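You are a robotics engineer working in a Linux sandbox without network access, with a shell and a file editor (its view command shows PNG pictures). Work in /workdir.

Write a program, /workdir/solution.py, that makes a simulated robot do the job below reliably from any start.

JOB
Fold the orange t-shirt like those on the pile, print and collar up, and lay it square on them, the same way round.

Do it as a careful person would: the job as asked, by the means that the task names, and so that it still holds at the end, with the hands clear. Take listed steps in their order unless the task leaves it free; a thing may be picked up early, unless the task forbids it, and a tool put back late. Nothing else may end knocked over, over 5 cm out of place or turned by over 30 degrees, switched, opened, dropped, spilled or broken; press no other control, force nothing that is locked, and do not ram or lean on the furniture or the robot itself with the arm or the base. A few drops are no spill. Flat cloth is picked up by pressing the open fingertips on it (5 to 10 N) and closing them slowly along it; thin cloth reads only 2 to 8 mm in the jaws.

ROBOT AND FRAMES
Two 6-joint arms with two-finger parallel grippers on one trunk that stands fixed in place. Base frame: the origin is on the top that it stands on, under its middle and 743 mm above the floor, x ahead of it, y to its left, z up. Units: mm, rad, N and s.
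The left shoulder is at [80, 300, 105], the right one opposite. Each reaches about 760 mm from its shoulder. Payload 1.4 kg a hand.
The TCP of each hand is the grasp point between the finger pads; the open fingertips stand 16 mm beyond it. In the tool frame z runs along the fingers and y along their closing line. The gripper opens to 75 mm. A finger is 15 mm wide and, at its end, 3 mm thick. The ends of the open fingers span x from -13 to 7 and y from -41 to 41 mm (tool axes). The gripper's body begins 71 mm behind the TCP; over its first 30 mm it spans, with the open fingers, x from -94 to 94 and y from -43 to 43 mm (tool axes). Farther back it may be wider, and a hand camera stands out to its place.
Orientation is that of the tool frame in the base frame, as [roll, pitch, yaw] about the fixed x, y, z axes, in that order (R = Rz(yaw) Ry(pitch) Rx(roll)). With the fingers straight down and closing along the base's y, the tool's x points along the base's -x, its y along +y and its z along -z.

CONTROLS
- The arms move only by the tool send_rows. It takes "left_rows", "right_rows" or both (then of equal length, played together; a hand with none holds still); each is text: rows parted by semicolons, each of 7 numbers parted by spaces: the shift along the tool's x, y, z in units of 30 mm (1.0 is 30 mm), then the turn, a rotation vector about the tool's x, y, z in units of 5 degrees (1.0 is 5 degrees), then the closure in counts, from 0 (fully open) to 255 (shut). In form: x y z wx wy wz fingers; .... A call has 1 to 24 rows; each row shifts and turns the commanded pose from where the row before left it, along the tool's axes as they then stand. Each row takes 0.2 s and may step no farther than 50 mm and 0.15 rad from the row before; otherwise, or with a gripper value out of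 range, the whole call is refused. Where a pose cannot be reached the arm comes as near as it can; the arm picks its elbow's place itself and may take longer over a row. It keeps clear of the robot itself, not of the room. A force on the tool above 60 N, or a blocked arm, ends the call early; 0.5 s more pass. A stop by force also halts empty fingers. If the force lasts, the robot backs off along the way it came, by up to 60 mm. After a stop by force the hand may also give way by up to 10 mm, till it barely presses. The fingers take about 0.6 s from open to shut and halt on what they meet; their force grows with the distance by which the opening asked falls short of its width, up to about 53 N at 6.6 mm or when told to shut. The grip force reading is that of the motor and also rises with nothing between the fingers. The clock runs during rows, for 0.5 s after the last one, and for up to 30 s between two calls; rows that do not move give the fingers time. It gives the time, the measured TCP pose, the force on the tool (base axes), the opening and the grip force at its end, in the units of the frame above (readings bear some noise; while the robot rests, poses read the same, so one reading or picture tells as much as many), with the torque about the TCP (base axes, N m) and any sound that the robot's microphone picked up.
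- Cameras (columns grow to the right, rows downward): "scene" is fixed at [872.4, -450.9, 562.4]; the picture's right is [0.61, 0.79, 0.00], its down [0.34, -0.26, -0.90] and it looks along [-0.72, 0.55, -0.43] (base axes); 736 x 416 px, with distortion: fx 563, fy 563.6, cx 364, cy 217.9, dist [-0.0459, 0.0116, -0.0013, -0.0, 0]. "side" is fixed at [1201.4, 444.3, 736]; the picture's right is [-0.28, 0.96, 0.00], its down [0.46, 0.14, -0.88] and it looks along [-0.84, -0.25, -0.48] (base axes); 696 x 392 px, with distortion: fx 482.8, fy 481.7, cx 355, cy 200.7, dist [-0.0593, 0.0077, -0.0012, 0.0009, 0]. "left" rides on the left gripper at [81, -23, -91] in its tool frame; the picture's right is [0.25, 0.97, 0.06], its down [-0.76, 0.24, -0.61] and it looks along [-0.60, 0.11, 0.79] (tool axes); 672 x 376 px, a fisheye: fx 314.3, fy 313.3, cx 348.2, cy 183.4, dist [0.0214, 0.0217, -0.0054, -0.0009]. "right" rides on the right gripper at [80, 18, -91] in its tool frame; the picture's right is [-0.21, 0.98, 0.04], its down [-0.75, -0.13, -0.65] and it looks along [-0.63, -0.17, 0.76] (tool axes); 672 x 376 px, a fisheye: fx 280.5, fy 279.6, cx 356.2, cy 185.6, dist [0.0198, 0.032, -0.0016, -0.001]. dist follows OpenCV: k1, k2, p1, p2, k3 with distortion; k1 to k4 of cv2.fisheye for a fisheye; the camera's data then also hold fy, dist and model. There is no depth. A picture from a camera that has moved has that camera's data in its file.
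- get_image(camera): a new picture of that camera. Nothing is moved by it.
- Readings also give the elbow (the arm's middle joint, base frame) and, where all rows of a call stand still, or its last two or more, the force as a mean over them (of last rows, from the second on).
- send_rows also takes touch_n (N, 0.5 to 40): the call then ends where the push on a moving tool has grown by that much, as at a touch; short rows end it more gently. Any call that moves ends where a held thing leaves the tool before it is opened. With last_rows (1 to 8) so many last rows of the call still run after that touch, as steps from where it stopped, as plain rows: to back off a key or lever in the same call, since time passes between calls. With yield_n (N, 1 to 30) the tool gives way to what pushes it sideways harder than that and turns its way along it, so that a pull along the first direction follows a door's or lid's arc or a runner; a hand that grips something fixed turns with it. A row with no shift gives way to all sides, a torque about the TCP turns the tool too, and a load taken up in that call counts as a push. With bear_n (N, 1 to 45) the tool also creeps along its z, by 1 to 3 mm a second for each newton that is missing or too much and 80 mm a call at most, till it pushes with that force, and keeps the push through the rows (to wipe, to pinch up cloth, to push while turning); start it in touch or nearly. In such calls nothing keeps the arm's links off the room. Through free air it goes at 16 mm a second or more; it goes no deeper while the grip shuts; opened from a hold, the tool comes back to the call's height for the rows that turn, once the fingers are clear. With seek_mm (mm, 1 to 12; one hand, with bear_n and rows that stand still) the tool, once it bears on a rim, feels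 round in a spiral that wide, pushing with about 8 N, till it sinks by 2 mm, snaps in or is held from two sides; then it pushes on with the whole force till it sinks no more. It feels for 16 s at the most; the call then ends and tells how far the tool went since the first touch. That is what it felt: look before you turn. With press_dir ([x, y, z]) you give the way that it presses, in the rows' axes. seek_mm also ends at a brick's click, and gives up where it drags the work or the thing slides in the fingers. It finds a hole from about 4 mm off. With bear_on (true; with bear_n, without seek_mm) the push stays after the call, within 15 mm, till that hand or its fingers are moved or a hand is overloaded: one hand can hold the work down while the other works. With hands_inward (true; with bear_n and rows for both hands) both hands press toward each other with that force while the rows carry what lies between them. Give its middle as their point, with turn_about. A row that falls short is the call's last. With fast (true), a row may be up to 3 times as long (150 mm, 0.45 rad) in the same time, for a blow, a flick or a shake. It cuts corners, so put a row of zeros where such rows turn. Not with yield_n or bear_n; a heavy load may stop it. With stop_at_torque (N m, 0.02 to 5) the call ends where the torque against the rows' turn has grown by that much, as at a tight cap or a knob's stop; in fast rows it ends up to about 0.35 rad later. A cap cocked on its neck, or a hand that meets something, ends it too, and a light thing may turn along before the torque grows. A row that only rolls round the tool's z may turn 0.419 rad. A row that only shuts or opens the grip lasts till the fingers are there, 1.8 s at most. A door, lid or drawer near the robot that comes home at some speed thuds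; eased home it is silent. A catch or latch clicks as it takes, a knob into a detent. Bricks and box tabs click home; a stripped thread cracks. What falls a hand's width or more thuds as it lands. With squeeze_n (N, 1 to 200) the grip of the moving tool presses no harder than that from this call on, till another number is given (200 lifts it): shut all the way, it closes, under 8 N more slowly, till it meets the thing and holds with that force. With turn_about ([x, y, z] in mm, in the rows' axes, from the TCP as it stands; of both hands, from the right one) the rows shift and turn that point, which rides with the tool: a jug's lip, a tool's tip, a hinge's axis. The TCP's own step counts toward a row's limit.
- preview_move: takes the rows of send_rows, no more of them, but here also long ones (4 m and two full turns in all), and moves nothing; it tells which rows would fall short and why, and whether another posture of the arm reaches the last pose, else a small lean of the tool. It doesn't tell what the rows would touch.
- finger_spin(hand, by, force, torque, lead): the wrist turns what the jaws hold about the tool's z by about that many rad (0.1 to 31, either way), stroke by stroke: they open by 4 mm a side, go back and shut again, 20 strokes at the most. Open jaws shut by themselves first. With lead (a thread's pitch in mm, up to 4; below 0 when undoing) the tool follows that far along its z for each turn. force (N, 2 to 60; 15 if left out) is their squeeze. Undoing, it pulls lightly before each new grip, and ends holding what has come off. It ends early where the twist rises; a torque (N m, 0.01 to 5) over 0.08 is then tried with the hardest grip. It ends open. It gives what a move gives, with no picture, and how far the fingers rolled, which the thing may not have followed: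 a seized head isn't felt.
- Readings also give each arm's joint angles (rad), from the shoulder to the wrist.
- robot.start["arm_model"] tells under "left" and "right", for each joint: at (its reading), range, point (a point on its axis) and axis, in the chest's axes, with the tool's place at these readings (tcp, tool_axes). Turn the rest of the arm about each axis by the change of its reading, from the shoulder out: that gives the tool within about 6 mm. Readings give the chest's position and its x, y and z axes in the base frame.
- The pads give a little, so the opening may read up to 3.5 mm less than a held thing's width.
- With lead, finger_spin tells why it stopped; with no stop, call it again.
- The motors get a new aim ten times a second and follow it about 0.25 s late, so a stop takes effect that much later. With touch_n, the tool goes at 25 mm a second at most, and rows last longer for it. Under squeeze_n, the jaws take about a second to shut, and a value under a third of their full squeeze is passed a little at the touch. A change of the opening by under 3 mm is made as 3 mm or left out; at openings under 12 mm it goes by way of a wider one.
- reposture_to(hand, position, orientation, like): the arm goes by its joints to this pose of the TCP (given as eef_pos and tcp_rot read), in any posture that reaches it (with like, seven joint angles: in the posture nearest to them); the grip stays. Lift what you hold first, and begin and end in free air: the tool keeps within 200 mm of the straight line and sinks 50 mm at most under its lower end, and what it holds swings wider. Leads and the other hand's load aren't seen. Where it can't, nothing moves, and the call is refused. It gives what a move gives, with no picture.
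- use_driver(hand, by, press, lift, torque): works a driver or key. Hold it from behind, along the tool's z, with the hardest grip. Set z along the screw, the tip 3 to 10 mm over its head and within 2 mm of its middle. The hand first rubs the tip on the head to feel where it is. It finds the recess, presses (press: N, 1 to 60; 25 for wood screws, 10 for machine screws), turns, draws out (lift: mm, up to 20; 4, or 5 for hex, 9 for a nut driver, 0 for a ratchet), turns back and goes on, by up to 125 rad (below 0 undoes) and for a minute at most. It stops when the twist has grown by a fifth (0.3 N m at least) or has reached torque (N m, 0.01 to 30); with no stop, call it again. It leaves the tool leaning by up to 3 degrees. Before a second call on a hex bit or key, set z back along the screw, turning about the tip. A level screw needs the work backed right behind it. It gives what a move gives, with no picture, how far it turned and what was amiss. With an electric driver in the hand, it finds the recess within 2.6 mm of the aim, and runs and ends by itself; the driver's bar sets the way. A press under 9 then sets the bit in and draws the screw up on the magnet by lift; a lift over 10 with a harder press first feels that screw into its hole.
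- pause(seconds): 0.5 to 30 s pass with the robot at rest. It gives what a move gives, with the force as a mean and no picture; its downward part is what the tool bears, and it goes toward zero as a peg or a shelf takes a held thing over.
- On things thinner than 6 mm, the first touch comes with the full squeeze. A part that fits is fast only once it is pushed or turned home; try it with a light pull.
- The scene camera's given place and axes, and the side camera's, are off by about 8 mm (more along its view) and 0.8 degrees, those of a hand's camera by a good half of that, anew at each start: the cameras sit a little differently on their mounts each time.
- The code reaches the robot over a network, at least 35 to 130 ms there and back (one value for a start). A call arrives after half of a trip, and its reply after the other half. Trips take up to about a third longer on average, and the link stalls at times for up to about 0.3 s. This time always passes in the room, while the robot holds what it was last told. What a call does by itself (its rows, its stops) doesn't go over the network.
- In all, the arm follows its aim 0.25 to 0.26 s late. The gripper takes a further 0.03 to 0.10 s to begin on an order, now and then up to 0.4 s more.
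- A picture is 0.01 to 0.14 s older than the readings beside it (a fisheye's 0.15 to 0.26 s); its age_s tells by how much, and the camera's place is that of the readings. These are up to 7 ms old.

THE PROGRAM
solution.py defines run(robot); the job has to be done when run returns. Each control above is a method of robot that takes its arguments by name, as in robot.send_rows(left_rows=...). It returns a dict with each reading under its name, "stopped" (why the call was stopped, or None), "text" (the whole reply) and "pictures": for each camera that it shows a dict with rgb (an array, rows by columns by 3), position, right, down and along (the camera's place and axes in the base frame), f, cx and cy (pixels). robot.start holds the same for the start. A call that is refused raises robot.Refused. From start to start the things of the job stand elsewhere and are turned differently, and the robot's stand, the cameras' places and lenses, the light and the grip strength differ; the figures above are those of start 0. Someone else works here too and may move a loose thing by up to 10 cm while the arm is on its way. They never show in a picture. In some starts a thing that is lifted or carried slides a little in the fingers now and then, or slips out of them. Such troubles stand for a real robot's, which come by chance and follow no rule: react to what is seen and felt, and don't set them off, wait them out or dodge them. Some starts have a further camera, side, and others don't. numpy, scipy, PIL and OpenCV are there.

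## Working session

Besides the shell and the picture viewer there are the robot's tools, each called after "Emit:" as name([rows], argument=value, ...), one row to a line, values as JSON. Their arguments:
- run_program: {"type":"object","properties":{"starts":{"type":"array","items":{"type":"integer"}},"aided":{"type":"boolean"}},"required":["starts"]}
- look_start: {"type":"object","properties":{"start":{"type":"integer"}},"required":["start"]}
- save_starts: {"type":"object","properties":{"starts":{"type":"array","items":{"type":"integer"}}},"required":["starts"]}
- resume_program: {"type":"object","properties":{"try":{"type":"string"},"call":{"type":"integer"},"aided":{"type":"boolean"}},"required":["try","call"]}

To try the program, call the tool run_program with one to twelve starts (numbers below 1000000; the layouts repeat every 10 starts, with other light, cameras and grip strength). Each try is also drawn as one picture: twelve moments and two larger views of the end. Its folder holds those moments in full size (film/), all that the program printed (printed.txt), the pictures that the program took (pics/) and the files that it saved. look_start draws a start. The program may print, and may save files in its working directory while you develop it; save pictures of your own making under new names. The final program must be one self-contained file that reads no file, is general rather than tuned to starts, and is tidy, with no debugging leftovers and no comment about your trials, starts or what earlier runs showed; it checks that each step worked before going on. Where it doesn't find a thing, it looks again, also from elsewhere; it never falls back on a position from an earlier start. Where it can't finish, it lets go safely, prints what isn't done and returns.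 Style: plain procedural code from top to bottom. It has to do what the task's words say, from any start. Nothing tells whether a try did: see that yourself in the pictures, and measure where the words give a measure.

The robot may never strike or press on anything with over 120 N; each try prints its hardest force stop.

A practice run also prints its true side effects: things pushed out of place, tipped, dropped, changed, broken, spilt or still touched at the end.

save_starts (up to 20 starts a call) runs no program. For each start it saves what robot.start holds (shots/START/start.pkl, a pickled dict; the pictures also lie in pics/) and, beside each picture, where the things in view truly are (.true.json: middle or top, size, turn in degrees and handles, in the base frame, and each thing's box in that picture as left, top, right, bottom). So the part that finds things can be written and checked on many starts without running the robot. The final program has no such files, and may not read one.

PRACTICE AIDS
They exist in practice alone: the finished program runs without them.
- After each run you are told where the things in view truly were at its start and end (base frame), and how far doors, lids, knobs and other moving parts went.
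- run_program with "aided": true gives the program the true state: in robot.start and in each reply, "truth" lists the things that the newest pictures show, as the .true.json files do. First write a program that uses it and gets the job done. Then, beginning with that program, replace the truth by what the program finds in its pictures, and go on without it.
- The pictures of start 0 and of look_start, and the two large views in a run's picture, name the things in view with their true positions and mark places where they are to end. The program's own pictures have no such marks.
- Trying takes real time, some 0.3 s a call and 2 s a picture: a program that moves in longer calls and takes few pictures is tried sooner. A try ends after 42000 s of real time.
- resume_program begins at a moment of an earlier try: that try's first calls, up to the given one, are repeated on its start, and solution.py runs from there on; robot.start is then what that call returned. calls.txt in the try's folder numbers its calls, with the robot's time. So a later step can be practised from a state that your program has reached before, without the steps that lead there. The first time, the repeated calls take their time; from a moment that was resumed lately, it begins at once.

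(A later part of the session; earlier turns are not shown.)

```bash
cd /workdir && cat src/g_stack.py
```

```text
# ---------------------------------------------------------------- carrying the folded shirt to the pile

SCOOP_TILT = 1.24


def scoop_pose(rig, hold, packet, height, opening=0.0, back=0.0, along=0.0, steep=0.0):
    """Fingertips and tool axes for a hold on the packet's collar end, with the lower finger so high over the table.

    From its place under the packet, that finger stands `back` along itself and `along` the packet; steep tips it forward.
    """
    out = packet["angle"] + hold["skew"]
    R = turn(np.r_[left_of(heading(out)), 0] * SCOOP_TILT) @ tool_axes(out + hold["flip"])
    R = turn(np.r_[left_of(heading(packet["angle"])), 0] * -steep) @ R
    lower = np.r_[spot(packet, hold["at"] + [along, 0]) + back * heading(out), rig["table"] + 3 + height]
    return lower + R[:, 1] * np.sign(R[2, 1]) * opening / 2, R


def scoop_way(rig, hold, packet, stops, force=0.0):
    """A way through stops that each give the arguments of scoop_pose."""
    hand = hold["hand"]
    return [(pressing(hand, joints_for(rig, hand, *scoop_pose(rig, hold, packet, *stop), level=300 * (stop[1] > 0)), force), stop[1]) for stop in stops]


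def lifting_stops(hold):
    """The stops that lift the packet by its collar end till it hangs over all that stands on the table."""
    return [(60, 0, 0, 0, hold["steep"] / 2), (110, 0, 0, 0, hold["steep"]), (hold["hang"] + 105, 0, 0, 0, hold["steep"])]


def laying_stops(hold, top):
    """The stops that trail the hanging fold onto the far end of a place so high, while they lead the collar down in an arc."""
    hang = hold["hang"]
    arc = [(top + 6 + (hang - 12) * np.sin(t * np.pi / 2), (25 - hang) * (1 - np.cos(t * np.pi / 2)) - K["drag"] * t) for t in np.linspace(0.95, 0, 7)]
    return [(height, 0, 0, K["ahead"] + along, hold["steep"]) for height, along in [(top + hang + 30, arc[0][1] - 5), *arc]]


def leaving_stops(hold, top):
    """The stops that open the fingers over a place so high and draw them out."""
    return [(top + height, opening, back, K["ahead"], hold["steep"])
            for height, opening, back in ((4, 25, 0), (1, 50, 0), (0, 60, 10), (0, 60, 35), (2, 60, 60), (8, 60, 80), (16, 60, 95), (80, 60, 95))]


def choose_hold(rig, packet):
    """The hand, and the way in which it takes the packet at its collar end, that suit the pile's place and the table best."""
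    cleared = {**rig, "free": depth_in(morph((rig["free"] > 0) | pile_part(rig, PLAN, BOARD_RIM + 15), cv2.MORPH_CLOSE, 4), PLAN["step"])}
    pile, length = rig["pile"], packet["size"][0]

    def cost(hold):
        stops = laying_stops(hold, pile["top"])[::7] + leaving_stops(hold, pile["top"])[-2:-1]
        q = inverse(hold["hand"], *map(np.array, zip(*(scoop_pose(rig, hold, pile, *stop) for stop in stops))))
        strain = ((overreach(q, 0.03) / [0.15, 0.05, 0.2]) ** 2).sum() + crowding(cleared, arm_balls(hold["hand"], q)).sum()
        return strain + 5 * hold["skew"] ** 2 - 4 * hold["steep"]

    holds = [min(({"hand": hand, "flip": flip, "skew": skew, "steep": steep, "hang": length - K["depth"] * np.cos(skew),
                   "at": np.array([length / 2 - K["depth"] * np.cos(skew), -K["aside"] * np.sin(skew)])}
                  for skew, steep in itertools.product(np.linspace(-0.9, 0.9, 19), (0.3, 0.15))), key=cost)
             for hand, flip in itertools.product(HANDS, (0, np.pi))]
    holds = [hold for hold in holds if cost(hold) < min(map(cost, holds)) + 4]
    return min(holds, key=lambda hold: cost(hold) + 0.5 * best_place(rig, packet, lambda placed: scoop_grips(rig, hold, placed))[0])


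def scoop_grips(rig, hold, packet):
    """The grip that slides one finger under the packet and lifts it, and the other hand's, which keeps the packet from sliding off."""
    stops = [(20, 75, back, 0, 0) for back in (K["depth"] + 25, 40, 0)] + lifting_stops(hold)[:2] + [(170, 0, 0, 0, hold["steep"])]
    tips, axes = zip(*(scoop_pose(rig, hold, packet, *stop) for stop in stops))
    under = make_grip(tips, 75, (axes[0][None], np.zeros(1)), turn_of(axes @ axes[0].T))
    at = np.r_[spot(packet, (30 - packet["size"][0] / 2, 0)), rig["table"] + 8]
    pin = make_grip([at], 70, pinch_axes(packet["angle"] + np.pi / 2, (-0.4, 0, 0.4)))
    return [{**under, "hand": hold["hand"]}, {**pin, "stays": 6}]


def carrying_way(rig, hold, packet):
    """The way that lifts the packet and carries it toward the pile's far end."""
    hand, height = hold["hand"], lifting_stops(hold)[-1][0]
    way = scoop_way(rig, hold, packet, lifting_stops(hold))
    end = scoop_way(rig, hold, rig["pile"], laying_stops(hold, rig["pile"]["top"])[:1])
    for q in np.linspace(way[-1][0], end[0][0], 11)[1:]:
        tip, R = tip_pose(rig, hand, q)
        way.append((joints_for(rig, hand, np.r_[tip[:2], rig["table"] + height], R, q), 0))
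    return way


def out_of_way(rig, hand, way):
    """The arm drawn in, and turned so that it stands clear of the other hand's way and of what that hand carries."""
    passed = arm_balls(OTHER[hand], np.array([q for q, _ in way]))
    passed = np.vstack([*passed, passed[:, -1] + [0, 0, -70, 75]])
    q = np.array([[bearing, shoulder, *PARKED[2:5], rig["joints"][hand][5]] for bearing in np.linspace(-1.3, 1.3, 27) for shoulder in (0, -0.2)])
    balls = arm_balls(hand, q)
    misses = np.minimum([gap(balls, passed) - 60, room_gap(rig, balls), own_gap(balls) - 30], 0)
    return q[((misses ** 2).sum(0) / 400 + 0.3 * q[:, 0] ** 2 - 3 * q[:, 1]).argmin()]


def scoop(rig, hold, packet, plan):
    """Slides one finger under the packet and shuts the other on it. Tells whether the whole packet is held."""
    hand, other, start = hold["hand"], OTHER[hold["hand"]], K["depth"] + 25
    down = scoop_way(rig, hold, packet, [(height, 75, start) for height in (70, 40, 18, 6)])
    pin = [(pressing(other, joints_for(rig, other, plan[other]["tips"][0] + height * UP, plan[other]["R"], level=300), force), 70)
           for height, force in ((100, 0), (50, 0), (15, 0), (0, K["pin"]))]
    under = scoop_way(rig, hold, packet, [(0, 75, back) for back in (start + 0.1, *np.linspace(start, -K["retreat"], 13), 0.1 - K["retreat"], -K["retreat"] / 2, 0.1)], 2.0)
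    shut = scoop_way(rig, hold, packet, [(4, 60), (9, 45), (14, 30), (18, 15), (20, 0), (20.1, 0), (20.2, 0)])
    if approach(rig, {hand: down[0][0], other: pin[0][0]}, {hand: 75, other: 70}) and not disturbed(rig, rig["free"] > 0, 20):
        away = pin[::-1] + lifted_way(rig, other, pin[0][0], out_of_way(rig, other, carrying_way(rig, hold, packet)), 70)
        if all(follow(rig, ways) for ways in ({other: pin}, {hand: down + under}, {other: away}, {hand: shut})) and holding(rig, hand, K["thick"]):
            return True
        follow(rig, {hand: scoop_way(rig, hold, packet, [(10, 75, back) for back in (0, 0.1, start / 2, start)])} if rig["opening"][hand] < 75 else {hand: down[2:3]})
    rig["failed"].append(plan)
    rise(rig, plan)
    return False


def lay(rig, hold, place, top):
    """Lays the packet on a place so high and slides the finger out. Tells whether the hand got down; if not, it keeps its hold."""
    way = scoop_way(rig, hold, place, laying_stops(hold, top))
    if not any(follow(rig, {hold["hand"]: way[first:]}, 0.5) for first in (0, 2, 5)):
        return False
    if not follow(rig, {hold["hand"]: scoop_way(rig, hold, place, leaving_stops(hold, top))}, 0.7):
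        follow(rig, {hold["hand"]: scoop_way(rig, hold, place, leaving_stops(hold, top + 20)[4:])}, 0.7)
    return True


def carry(rig, hold, packet):
    """Carries the packet to the pile and lays it there. If anything is amiss on the way, it is laid back. Tells whether it is on the pile."""
    hand, pile, way = hold["hand"], rig["pile"], carrying_way(rig, hold, packet)
    over = all(follow(rig, {hand: part}, 0.7) and holding(rig, hand, 0.7 * K["thick"]) for part in (way[:1], way[1:3], way[3:]))
    if over and not disturbed(rig, pile_part(rig, PLAN, -10), pile["top"]) and lay(rig, hold, pile, pile["top"]):
        return True
    reached = np.argmin([np.abs(q - rig["joints"][hand]).sum() for q, _ in way])
    follow(rig, {hand: way[max(reached, 2):1:-1]}, 0.7)
    lay(rig, hold, packet, 0.0)
    return False


def stack(rig, packet):
    """Lays the packet on the pile, the same way round as the shirts there."""
    for _ in range(4):
        centre = rig["pile"]["centre"]
        find_pile(rig, look_around(rig, nearer_hand(centre), centre, WIDE_STANDS), packet)
        packet = see_packet(rig, packet)
        hold = choose_hold(rig, packet)
        packet, plan = make_room(rig, packet, lambda placed: scoop_grips(rig, hold, placed), see_packet)
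        if scoop(rig, hold, packet, plan) and carry(rig, hold, packet):
            return
    raise Unfinished("the folded shirt is not on the pile")


def check_pile(rig):
    """Looks whether the pile has grown by a shirt that lies square on it."""
    pile = rig["pile"]
    grown = see_folded(rig, pile["centre"], pile["top"] + 28, 28, pile["angle"])
    if grown is None or grown["top"] < pile["top"] + 12 or grown["print"] < 1000:
        raise Unfinished("the shirt does not lie on the pile with its print up")
    offset = np.abs(local_of(pile, grown["centre"])) + np.abs(grown["size"] - pile["size"]) / 2
    if offset.max() > 25 or abs(wrap(grown["angle"] - pile["angle"])) > 0.25:
        raise Unfinished("the shirt does not lie square on the pile")


# ---------------------------------------------------------------- the job

def withdraw(rig):
    """Lets go of whatever is still held, and parks the arms."""
    holders = [hand for hand in HANDS if rig["opening"][hand] == 0 and holding(rig, hand)]
    if holders:
        let_go(rig, holders)
    travel(rig, {hand: parked(rig, hand) for hand in HANDS})


def run(robot):
    rig = make_rig(robot)
    try:
        shirt = find_things(rig)
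        shirt = fold_sides(rig, shirt)
        packet = fold_half(rig, shirt)
        stack(rig, packet)
        check_pile(rig)
        print("The shirt is folded and lies on the pile.")
    except (Unfinished, robot.Refused) as trouble:
        print("Not done: %s." % trouble)
    withdraw(rig)
```

```bash
cd /workdir && cat src/f_fold.py src/e_grip.py
```

```text
# ---------------------------------------------------------------- making room for a step

def footing(rig, thing, poses):
    """Costs for a thing that lies beyond the free table at these poses (x, y, angle)."""
    outline = along_outline(thing["outline"] * thing["scale"], 45)
    ahead = np.moveaxis(heading(poses[..., 2, None]), 0, -1)
    xy = poses[..., None, :2] + outline[:, :1] * ahead + outline[:, 1:] * ahead[..., ::-1] * [-1, 1]
    return sum(((np.minimum(sample(PLAN, rig[layer], xy, -50) - 10, 0) / give) ** 2).sum(-1) for layer, give in (("free", 28), ("clear", 14)))


def sliding_path(rig, thing, goal):
    """The poses through which a thing is slid to a goal's, bowed out round what is in the way; and the cost of that."""
    t = np.linspace(0, 1, COURSE)[:, None]
    bows = np.array(list(itertools.product(range(-100, 101, 20), range(-100, 101, 20), [0])), float)
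    paths = (1 - t) * pose_of(thing) + t * pose_of(goal) + bows[:, None] * (1 - np.abs(2 * t - 1) ** 3)
    costs = footing(rig, thing, paths)
    costs = np.maximum(costs - np.minimum.accumulate(costs, 1) - costs[:, -1:], 0).mean(1) + (bows ** 2).sum(1) / 130 ** 2
    return paths[costs.argmin()], costs.min()


def best_place(rig, thing, grips_at):
    """Where the thing should be slid so that the grips that grips_at gives for it are easy: the cost, and the thing there."""
    here = pose_of(thing)
    steps = np.stack(np.meshgrid(np.arange(-15, 16), np.arange(-22, 23), np.arange(-18, 19)), -1).reshape(-1, 3)
    moves = steps * [20, 20, np.pi / 18]
    inside = sample(PLAN, rig["free"], here[:2] + moves[:, :2]) > 0.4 * np.ptp(thing["outline"][[0, -1], 1])
    steps, moves = steps[inside], moves[inside]
    effort = np.linalg.norm(moves / [700, 700, 2.2], axis=1) + 0.4 * moves.any(1) + footing(rig, thing, here + moves)
    steps, moves, effort = (a[effort < 15] for a in (steps, moves, effort))
    costs = {}

    def cost_at(k):
        if k not in costs:
            goal = moved(thing, here + moves[k])
            plans = plan_grips(rig, grips_at(goal), 8)
            costs[k] = effort[k] + plans[0][0]
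            if costs[k] == min(costs.values()):
                costs[k] = effort[k] + sliding_path(rig, thing, goal)[1] + next(workable(rig, plans[:4], np.inf), [plans[0][0] + 10])[0]
        return costs[k]

    left, least = effort.copy(), 50.0
    while len(left) and left.min() < least and len(costs) < 700:
        k = left.argmin()
        least = min(least, cost_at(k))
        left[np.abs(steps - steps[k]).sum(1) <= (2 if costs[k] < 15 else 4)] = np.inf
    for _ in range(3):
        for best in sorted(costs, key=costs.get)[:2]:
            for k in np.flatnonzero((np.abs(steps - steps[best]).sum(1) == 1) & (effort < costs[best])):
                cost_at(k)
    if not costs:
        return np.inf, thing
    best = min(costs, key=costs.get)
    return costs[best], moved(thing, here + moves[best])


def shift(rig, thing, goal):
    """Slides the thing toward a goal, as far as the arms reach in one go. Returns it where it should lie then."""
    path = sliding_path(rig, thing, goal)[0]
    if "sides" in thing:
        across = np.clip(thing["sides"], -135, 135) + [35, -35]
        presses = [[(110, 0), (-110, 0)], [(100, across[0]), (-100, across[1])], [(100, across[1]), (-100, across[0])]]
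        presses += [[(20, across[0]), (20, across[1])]] * int(np.ptp(across) > 180)
    else:
        presses = [[(0, 0)]]
    t = np.linspace(0, 1, COURSE)
    for share, limit in ((1, 4), (0.6, 4), (1, 15), (0.6, 15), (0.35, 60)):
        poses = np.column_stack([np.interp(share * t, t, values) for values in path.T])
        move = poses[-1] - poses[0]
        ahead = poses + np.outer(t, np.r_[8 * unit(move[:2]), np.clip(move[2] / 3, -0.12, 0.12)])
        plans = [plan for points in presses for plan in plan_grips(
            rig, [slide_grip(rig, [spot(moved(thing, pose), at) for pose in ahead], ahead[:, 2], 90 - 15 * len(points)) for at in points])]
        plan = choose(rig, sorted(plans, key=lambda plan: plan[0]), limit)
        if plan:
            return moved(thing, poses[slide(rig, plan)])
    return thing


def inner_points(cloth, points):
    """The nearest places to these that lie well inside a shirt's cloth."""
    inner = OWN["xy"][depth_in(cloth, OWN["step"]) > 30]
    return inner[np.linalg.norm(inner - np.asarray(points)[:, None], axis=2).argmin(1)]


def stretch_grips(rig, shirt):
    """By how much two corners of the shirt have come nearer than they were at first, and the presses that draw them apart."""
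    right, left = np.array(shirt["sides"]) + [35, -35]
    corners = inner_points(rig["shape"], [[along, np.clip(side * across, right, left)] for along, across in CORNERS for side in (-1, 1)])
    found = inner_points(shirt["cloth"], corners)
    spans = np.linalg.norm(found - found[:, None], axis=2)
    short = (np.linalg.norm(corners - corners[:, None], axis=2) - spans) * (spans > 170)
    a, b = np.unravel_index(short.argmax(), short.shape)
    strokes = [np.linspace(found[k], corners[k] + 8 * unit(found[k] - found[other]), COURSE) for k, other in ((a, b), (b, a))]
    return short.max(), [slide_grip(rig, spot(shirt, stroke), np.zeros(COURSE), 30) for stroke in strokes]


def smooth(rig, shirt):
    """Draws rumples out of the shirt, for as long as that helps. Returns the shirt as it lies then."""
    for _ in range(5):
        short, grips = stretch_grips(rig, shirt)
        plan = choose(rig, plan_grips(rig, grips), 40) if short > rig["slack"] else None
        if not plan:
            break
        slide(rig, plan)
        area, shirt = shirt["cloth"].sum(), see_shirt(rig, shirt)
        if shirt["cloth"].sum() < 1.006 * area:
            rig["slack"] = stretch_grips(rig, shirt)[0] + 15
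    return shirt


def make_room(rig, thing, grips_at, see):
    """Slides the thing till the grips that grips_at gives for it can be made. Returns the thing and the plan of the grips."""
    for attempt in range(7):
        plans = plan_grips(rig, grips_at(thing))
        cost, goal = best_place(rig, thing, grips_at)
        plan = choose(rig, plans, cost - footing(rig, thing, pose_of(thing)) + 0.3 + attempt ** 2)
        if plan:
            return thing, plan
        if np.array_equal(pose_of(goal), pose_of(thing)):
            goal = moved(thing, np.r_[thing["centre"] + 25 * heading(2.4 * attempt), thing["angle"]])
        thing = see(rig, shift(rig, thing, goal))
    raise Unfinished("the shirt cannot be brought within reach")


# ---------------------------------------------------------------- folding

def fold_grip(rig, thing, at, end, landing, opening, dip, arch, leans):
    """A pinch at a point of the thing that is led over in an arc to the point `end`, with the hand leaning ahead more and more."""
    start, end, t = spot(thing, at), spot(thing, end), np.linspace(0, 1, COURSE)
    out = unit(start - end)
    heights = rig["table"] + 1 + arch * np.linalg.norm(start - end) / 2 * np.sin(np.pi * t) + landing * t
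    tips = np.c_[(start + end) / 2 + np.outer(np.cos(np.pi * t), start - end) / 2, heights]
    return make_grip(tips, opening, pinch_axes(angle_of(out), (-0.25, 0, 0.25), 8.0, dip), np.outer(t, [*left_of(-out), 0]), out, leans)


def side_grips(rig, shirt, side, bite=BITE):
    """The grips at cuff and hem that fold one side (-1 or 1) of the shirt in to the pile's width, as far as it isn't yet."""
    crease = rig["crease"] / shirt["scale"]
    second = abs(shirt["sides"][side < 0]) < 150
    alongs, edges = OWN["xy"][:, 0, 0], (side * OWN["xy"][..., 1] * shirt["cloth"]).max(1)
    out = np.flatnonzero(ndimage.minimum_filter1d(edges, 21) > crease + 28)
    if not len(out):
        return []
    cuff, hem = (out[np.abs(alongs[out] - along).argmin()] for along in (K["cuff"], -174))
    places = [(cuff, K["cuffline"], 18 + 10 * second), (hem, K["hemline"], 18)]
    if alongs[cuff] - alongs[hem] < 120:
        places = [(out[edges[out].argmax()], K["cuffline"], 25)]
    return [fold_grip(rig, shirt, (alongs[k], side * (edges[k] - bite)), (alongs[k], side * (2 * (crease + spare) - edges[k] + bite)),
                      landing, bite + 20, K["sidedip"], K["sidearch"], K["sideleans"]) for k, spare, landing in places]


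def half_grips(rig, shirt, bite, thickness):
    """The grips at the shoulders that lay the collar over to the hem."""
    hem = edge_from(shirt, (-120, 0), (-1, 0))[0]
    grips = []
    for across in (-K["across"], K["across"]):
        at = edge_from(shirt, (120, across), (1, 0)) - [bite, 0]
        end = (hem + SHIRT[:, 0].max() - at[0] + K["short"], across)
        grips.append({**fold_grip(rig, shirt, at, end, K["landing"], min(bite + 22, 75), K["dip"], K["arch"], K["leans"]), "thickness": thickness})
    return grips


def fold(rig, plan):
    """Pinches, leads over and lets go. If the cloth slips out before it is well over, it is led back. Tells whether it went over."""
    over = pinch(rig, plan)
    if over and not all(lead(rig, plan, slice(first, first + 3)) for first in (0, 3, 6)):
        over = False
        lead(rig, plan, slice(progress(rig, plan), None, -1))
    if over and not lead(rig, plan, slice(9, None)):
        lead(rig, plan, slice(progress(rig, plan), None))
    let_go(rig, plan)
    rig["failed"] = [] if over else rig["failed"] + [plan]
    return over


def see_smooth(rig, shirt):
    return smooth(rig, see_shirt(rig, shirt))


def fold_side(rig, shirt, side):
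    """Folds one side of the shirt in. Returns the shirt as it lies then."""
    for attempt in range(5):
        shirt, plan = make_room(rig, smooth(rig, shirt), lambda placed: side_grips(rig, placed, side, BITE + 4 * attempt), see_smooth)
        if fold(rig, plan):
            shirt["sides"][side > 0] = side * rig["crease"]
        shirt = see_shirt(rig, shirt)
        if not side_grips(rig, shirt, side):
            return shirt
    raise Unfinished("a side of the shirt is not folded in")


def fold_sides(rig, shirt):
    rig["crease"] = rig["pile"]["size"][1] / 2 - 9
    first = min((1, -1), key=lambda side: best_place(rig, shirt, lambda placed: side_grips(rig, placed, side))[0])
    return fold_side(rig, fold_side(rig, shirt, first), -first)


def fold_half(rig, shirt):
    """Lays the shirt's upper half over its lower one, so that print and collar come up. Returns the packet."""
    for attempt in range(5):
        shirt, plan = make_room(rig, smooth(rig, shirt), lambda placed: half_grips(rig, placed, K["bite"] + 5 * attempt, 2.3 - 0.3 * attempt), see_smooth)
        if fold(rig, plan):
            packet = see_packet(rig, {"centre": spot(shirt, (-100, 0)), "angle": shirt["angle"] + np.pi})
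            if packet["print"] > 1000:
                return packet
        shirt = see_shirt(rig, shirt)
    raise Unfinished("the shirt is not folded in half")


K = dict(cuff=78, cuffline=15, hemline=3, sidearch=0.7, sideleans=((1, 0), (0.8, 0.5), (0.6, 2.0)), across=56, bite=42, short=-10, dip=0.05, sidedip=0.05, landing=35, arch=0.8, leans=((0.9, 0), (0.6, 0.15), (0.3, 0.5), (0, 1.5)),
         depth=76, ahead=15, aside=4, retreat=14, thick=3.8, pin=4.0, drag=45)


# ---------------------------------------------------------------- gripping and leading cloth

PRESS = 7.0
SLIDE_PRESS = 3.5
BITE = 24.0
THINNEST = 1.1
OBSTACLE_HEIGHT = 72.0
HOVER = 55.0
COURSE = 13


def tool_axes(closing, lean=0.0):
    """Fingers down and closing along this heading, then leaned about the closing line."""
    return turn(np.multiply.outer(closing, UP)) @ [[0, 1, 0], [1, 0, 0], [0, 0, -1]] @ turn(np.multiply.outer(lean, AXES[1]))


def pinch_axes(out, twists, twist_cost=1.0, dip=0.0):
    """The tool axes that can pinch an edge which faces the heading `out`, and their costs. The closing line dips outward by an angle."""
    flip, twist, lean = np.array(list(itertools.product((0, np.pi), twists, np.linspace(-0.8, 0.8, 9)))).T
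    axes = turn(np.r_[left_of(heading(out)), 0] * dip) @ tool_axes(out + flip + twist, lean)
    return axes, twist_cost * twist ** 2 + 0.7 * lean ** 2 + 12 * np.maximum(np.abs(lean) - 0.45, 0) ** 2


def make_grip(tips, opening, axes, turns=0.0, out=(0, 0), shares=((1.0, 0.0),)):
    """A grip: the fingertips' course with the hand's turn at each place, and the heading of the edge that is pinched.

    axes gives the tool axes to choose from, with their costs; shares gives parts of the turns that will do, with theirs.
    """
    return {"tips": np.array(tips), "turns": np.zeros_like(tips) + turns, "opening": opening, "axes": axes, "out": np.array(out),
            "shares": shares, "thickness": THINNEST}


def check_points(grip):
    """A few places and turns of a grip: over its start, there with the fingers still open, along its course, and over its end."""
    picks = np.r_[0, 0, np.linspace(0, len(grip["tips"]) - 1, 7).round(), -1].astype(int)
    tips = grip["tips"][picks]
    tips[:2, :2] += 0.5 * grip["opening"] * grip["out"]
    tips[[0, -1], 2] += HOVER
    return tips, grip["turns"][picks]


def obstacle_gap(rig, balls):
    """How far the balls stay from all that may stand on the table."""
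    beside, over = sample(PLAN, rig["free"], balls[..., :2], -50), balls[..., 2] - rig["table"] - OBSTACLE_HEIGHT
    return (np.where((beside > 0) & (over > 0), np.hypot(beside, over), np.maximum(beside, over)) - balls[..., 3]).min(-1)


def tightest(rig, balls):
    """An arm's least gap to the robot itself, the table, and things on it."""
    low = (balls[..., WRIST_AND_PALM, 2] - balls[..., WRIST_AND_PALM, 3]).min(-1) - rig["table"]
    return np.minimum.reduce([own_gap(balls) - 10, 2 * low + 10, obstacle_gap(rig, balls[..., FROM_WRIST, :])])


def crowding(rig, balls):
    """A cost for an arm that comes close to anything, or to where walls may be."""
    return (np.minimum(tightest(rig, balls) - 18, 0) / 12) ** 2 + (np.minimum(room_gap(rig, balls), 0) / 200) ** 2


def hand_choices(rig, hand, grip, count):
    """The best ways in which this hand can make a grip: costs, the grip with tool axes R and its turns, balls at the check points."""
    (axes, costs), (shares, more) = grip["axes"], np.array(grip["shares"]).T
    tips, turns = check_points(grip)
    for failed in (plan[hand] for plan in rig["failed"] if hand in plan):
        nearness = np.exp(-np.sum((failed["tips"][0] - grip["tips"][0]) ** 2) / 70 ** 2)
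        costs = costs + 12 * nearness * np.maximum((axes * failed["R"]).sum((1, 2)) - 2.8, 0)
    q = inverse(hand, tips, turn(shares[:, None, None] * turns) @ axes[:, None, None]).reshape(-1, len(tips), 6)
    costs = np.add.outer(costs, more).ravel() + (overreach(q[:, 1:3], 0.05).max(1) / 0.06) ** 2 + 8 * (overreach(q[:, 1:-1]) ** 2).sum(1)
    best = np.argsort(costs)[:3 * count]
    balls = arm_balls(hand, nearest_possible(hand, tips, q[best])).astype(np.float32)
    costs = costs[best] + crowding(rig, balls).sum(1)
    order = np.argsort(costs)[:count]
    grips = [{**grip, "R": axes[k // len(shares)], "turns": shares[k % len(shares)] * grip["turns"]} for k in best[order]]
    return costs[order], grips, balls[order]


def plan_grips(rig, grips, count=16):
    """Ways to share one or two grips among the hands, the cheapest first: (cost, each hand's grip)."""
    plans = []
    for order in itertools.permutations(HANDS, len(grips)):
        if grips[0].get("hand", order[0]) != order[0]:
            continue
        costs, choices, balls = zip(*(hand_choices(rig, hand, grip, count) for hand, grip in zip(order, grips)))
        total = costs[0]
        if len(grips) == 2:
            total = np.add.outer(*costs) + (np.minimum(arms_gap(grips, balls[0][:, None], balls[1][None]) - 35, 0) / 12) ** 2
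        for picks in np.ndindex(total.shape):
            plans.append((total[picks], {hand: choice[k] for hand, choice, k in zip(order, choices, picks)}))
    return sorted(plans, key=lambda plan: plan[0])


def course_joints(rig, hand, grip, tips, turns, q=None, level=0.0):
    way = []
    for tip, G in zip(tips, turn(turns)):
        q = joints_for(rig, hand, tip, G @ grip["R"], q, level)
        way.append(q)
    return np.array(way)


def arms_gap(grips, first, second):
    """The least gap between two arms' balls, at the check points at which both are at work."""
    return gap(first, second)[..., :min(grip.get("stays", COURSE) for grip in grips)].min(-1)


def workable(rig, plans, limit):
    """Some plans under a cost limit that keep the arms clear of everything, the cheapest first: cost, plan and motor angles."""
    for cost, plan in [plans[k] for k in (0, 1, 2, 3, 5, 7, 11, 16, 24, 36, 54, 80, 120) if k < len(plans) and plans[k][0] < limit]:
        ways = {hand: course_joints(rig, hand, grip, *check_points(grip)) for hand, grip in plan.items()}
        balls = [arm_balls(hand, way) for hand, way in ways.items()]
        if min(tightest(rig, b).min() for b in balls) > 0 and (len(balls) == 1 or arms_gap(plan.values(), *balls) > 12):
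            yield cost, plan, ways


def choose(rig, plans, limit):
    """The cheapest of the plans that the robot can follow, or None if all of those cost more than the limit."""
    for _, plan, ways in workable(rig, plans, limit):
        if within_reach(rig, ways):
            return plan
        rig["failed"].append(plan)
    return None


def approach(rig, goals, openings):
    """Brings hands to the given motor angles, two of them from apart. A hand without a goal is parked."""
    first = apart({hand: goals.get(hand, parked(rig, hand)) for hand in HANDS})
    return travel(rig, first, openings) and follow(rig, {hand: [(q, openings[hand])] for hand, q in goals.items()})


def pressing(hand, q, force):
    """The motor angles that make the soft joints press the fingertips down with this force."""
    places, frames = link_frames(hand, q)
    tip = places[5] + frames[5] @ (TCP + TIP)
    torques = np.cross(np.einsum("jab,jb->ja", frames, AXES), tip - places) @ (-force * UP)
    return np.clip(q + torques / STIFFNESS, Q_LOW - 0.02, Q_HIGH + 0.02)


def pinch_joints(rig, hand, grip, opening, height):
    """Motor angles at which the inner finger stands over the grip's place, whatever the opening, and the lower one so high."""
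    R = grip["R"]
    span = R[:, 1] * np.sign(R[:2, 1] @ grip["out"]) * max(opening - 5, 0)
    return joints_for(rig, hand, grip["tips"][0] + np.r_[span[:2], abs(span[2])] / 2 + height * UP, R, level=300)


def touch_down(rig, plan, force):
    """Brings the open fingertips down on their places. Returns how much higher than reckoned each hand met them, or None."""
    openings = {hand: grip["opening"] for hand, grip in plan.items()}
    stops = [(height, 0) for height in (HOVER + 10, 40, 20, 6)] + [(-1, 0.3), (-2, 0.7), (-3, 1.0)]
    ways = {hand: [(pressing(hand, pinch_joints(rig, hand, grip, grip["opening"], height), share * force), grip["opening"]) for height, share in stops]
            for hand, grip in plan.items()}
    if not approach(rig, {hand: way[0][0] for hand, way in ways.items()}, openings) or not follow(rig, ways) or disturbed(rig, rig["free"] > 0, 10):
        return None
    return {hand: tip_pose(rig, hand, read_joints(rig["reply"], hand))[0][2] - abs(grip["R"][2, 1]) * grip["opening"] / 2 - grip["tips"][0, 2]
            for hand, grip in plan.items()}


def pinch(rig, plan):
    """Presses the open fingertips down astride the edges, and sweeps the outer fingers in. Tells whether all hands hold cloth."""
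    felt = touch_down(rig, plan, PRESS)
    if not felt:
        return False
    shares = [*np.linspace(1, 0, int(max(grip["opening"] for grip in plan.values()) / 5) + 1), 0]
    ways = {hand: [(pressing(hand, pinch_joints(rig, hand, grip, share * grip["opening"], felt[hand]), PRESS + 0.1 * (k % 2)), share * grip["opening"])
                   for k, share in enumerate(shares)] for hand, grip in plan.items()}
    return follow(rig, ways) and all(holding(rig, hand, grip["thickness"]) for hand, grip in plan.items())


def holding(rig, hand, thickness=THINNEST):
    """Whether the hand's fingers stand as far apart as the cloth that they should hold is thick."""
    return rig["reply"][hand + "_gripper_width"] > thickness


def lead(rig, plan, part):
    """Leads the gripped cloth along a part of its course. Tells whether it is still held."""
    ways = {hand: [(q, 0.0) for q in course_joints(rig, hand, grip, grip["tips"][part], grip["turns"][part], rig["joints"][hand])]
            for hand, grip in plan.items()}
    return follow(rig, ways) and all(holding(rig, hand) for hand in plan)


def let_go(rig, hands, opening=28.0):
    """Opens the fingers and draws them out of the cloth the way they point."""
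    ways = {}
    for hand in hands:
        q, ways[hand] = read_joints(rig["reply"], hand), []
        tip, R = tip_pose(rig, hand, q)
        upper = R[:, 1] * R[2, 1]
        for share, back, lift in ((0.5, 0.2, 0), (1, 0.5, 0), (1, 3, 0), (1, 14, 0), (1, 28, 4), (1, 36, 30), (1, 36, 60)):
            q = joints_for(rig, hand, tip + upper * share * opening / 2 - back * R[:, 2] + lift * UP, R, q)
            ways[hand].append((q, share * opening))
    follow(rig, ways)
    step_apart(rig)


def slide_grip(rig, places, angles, opening):
    """A press on the cloth that is then slid through these places and turned through these angles."""
    tips = np.c_[places, np.full(len(places), rig["table"] + 2)]
    return make_grip(tips, opening, pinch_axes(0, np.arange(8) * np.pi / 8, 0.0), np.outer(angles - angles[0], UP))


def progress(rig, plan):
    """The place of their course at which the hands stand."""
    poses = {hand: tip_pose(rig, hand, read_joints(rig["reply"], hand)) for hand in plan}
    return sum(np.linalg.norm(grip["tips"] - poses[hand][0], axis=1) + 30 * np.linalg.norm(turn(grip["turns"]) @ grip["R"] - poses[hand][1], axis=(1, 2))
               for hand, grip in plan.items()).argmin()


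def slide(rig, plan):
    """Presses open fingertips lightly on the cloth and slides it along. Returns the place of the course that they came to."""
    felt, reached = touch_down(rig, plan, SLIDE_PRESS), 0
    if felt:
        ways = {hand: course_joints(rig, hand, grip, grip["tips"] + felt[hand] * UP, grip["turns"], level=300) for hand, grip in plan.items()}
        ways = {hand: [(pressing(hand, q, SLIDE_PRESS), plan[hand]["opening"]) for q in way] for hand, way in ways.items()}
        reached = COURSE - 1 if follow(rig, ways, pace=0.6) else progress(rig, plan)
    if reached < COURSE - 1:
        rig["failed"].append(plan)
    rise(rig, plan)
    return reached


def rise(rig, hands):
    """Lifts the hands straight up from where they are."""
    ways = {}
    for hand in hands:
        q = read_joints(rig["reply"], hand)
        tip, R = tip_pose(rig, hand, q)
        ways[hand] = [(joints_for(rig, hand, tip + height * UP, R, q), rig["opening"][hand]) for height in (0, 6, 30, 60)]
    follow(rig, ways)
    step_apart(rig)
```

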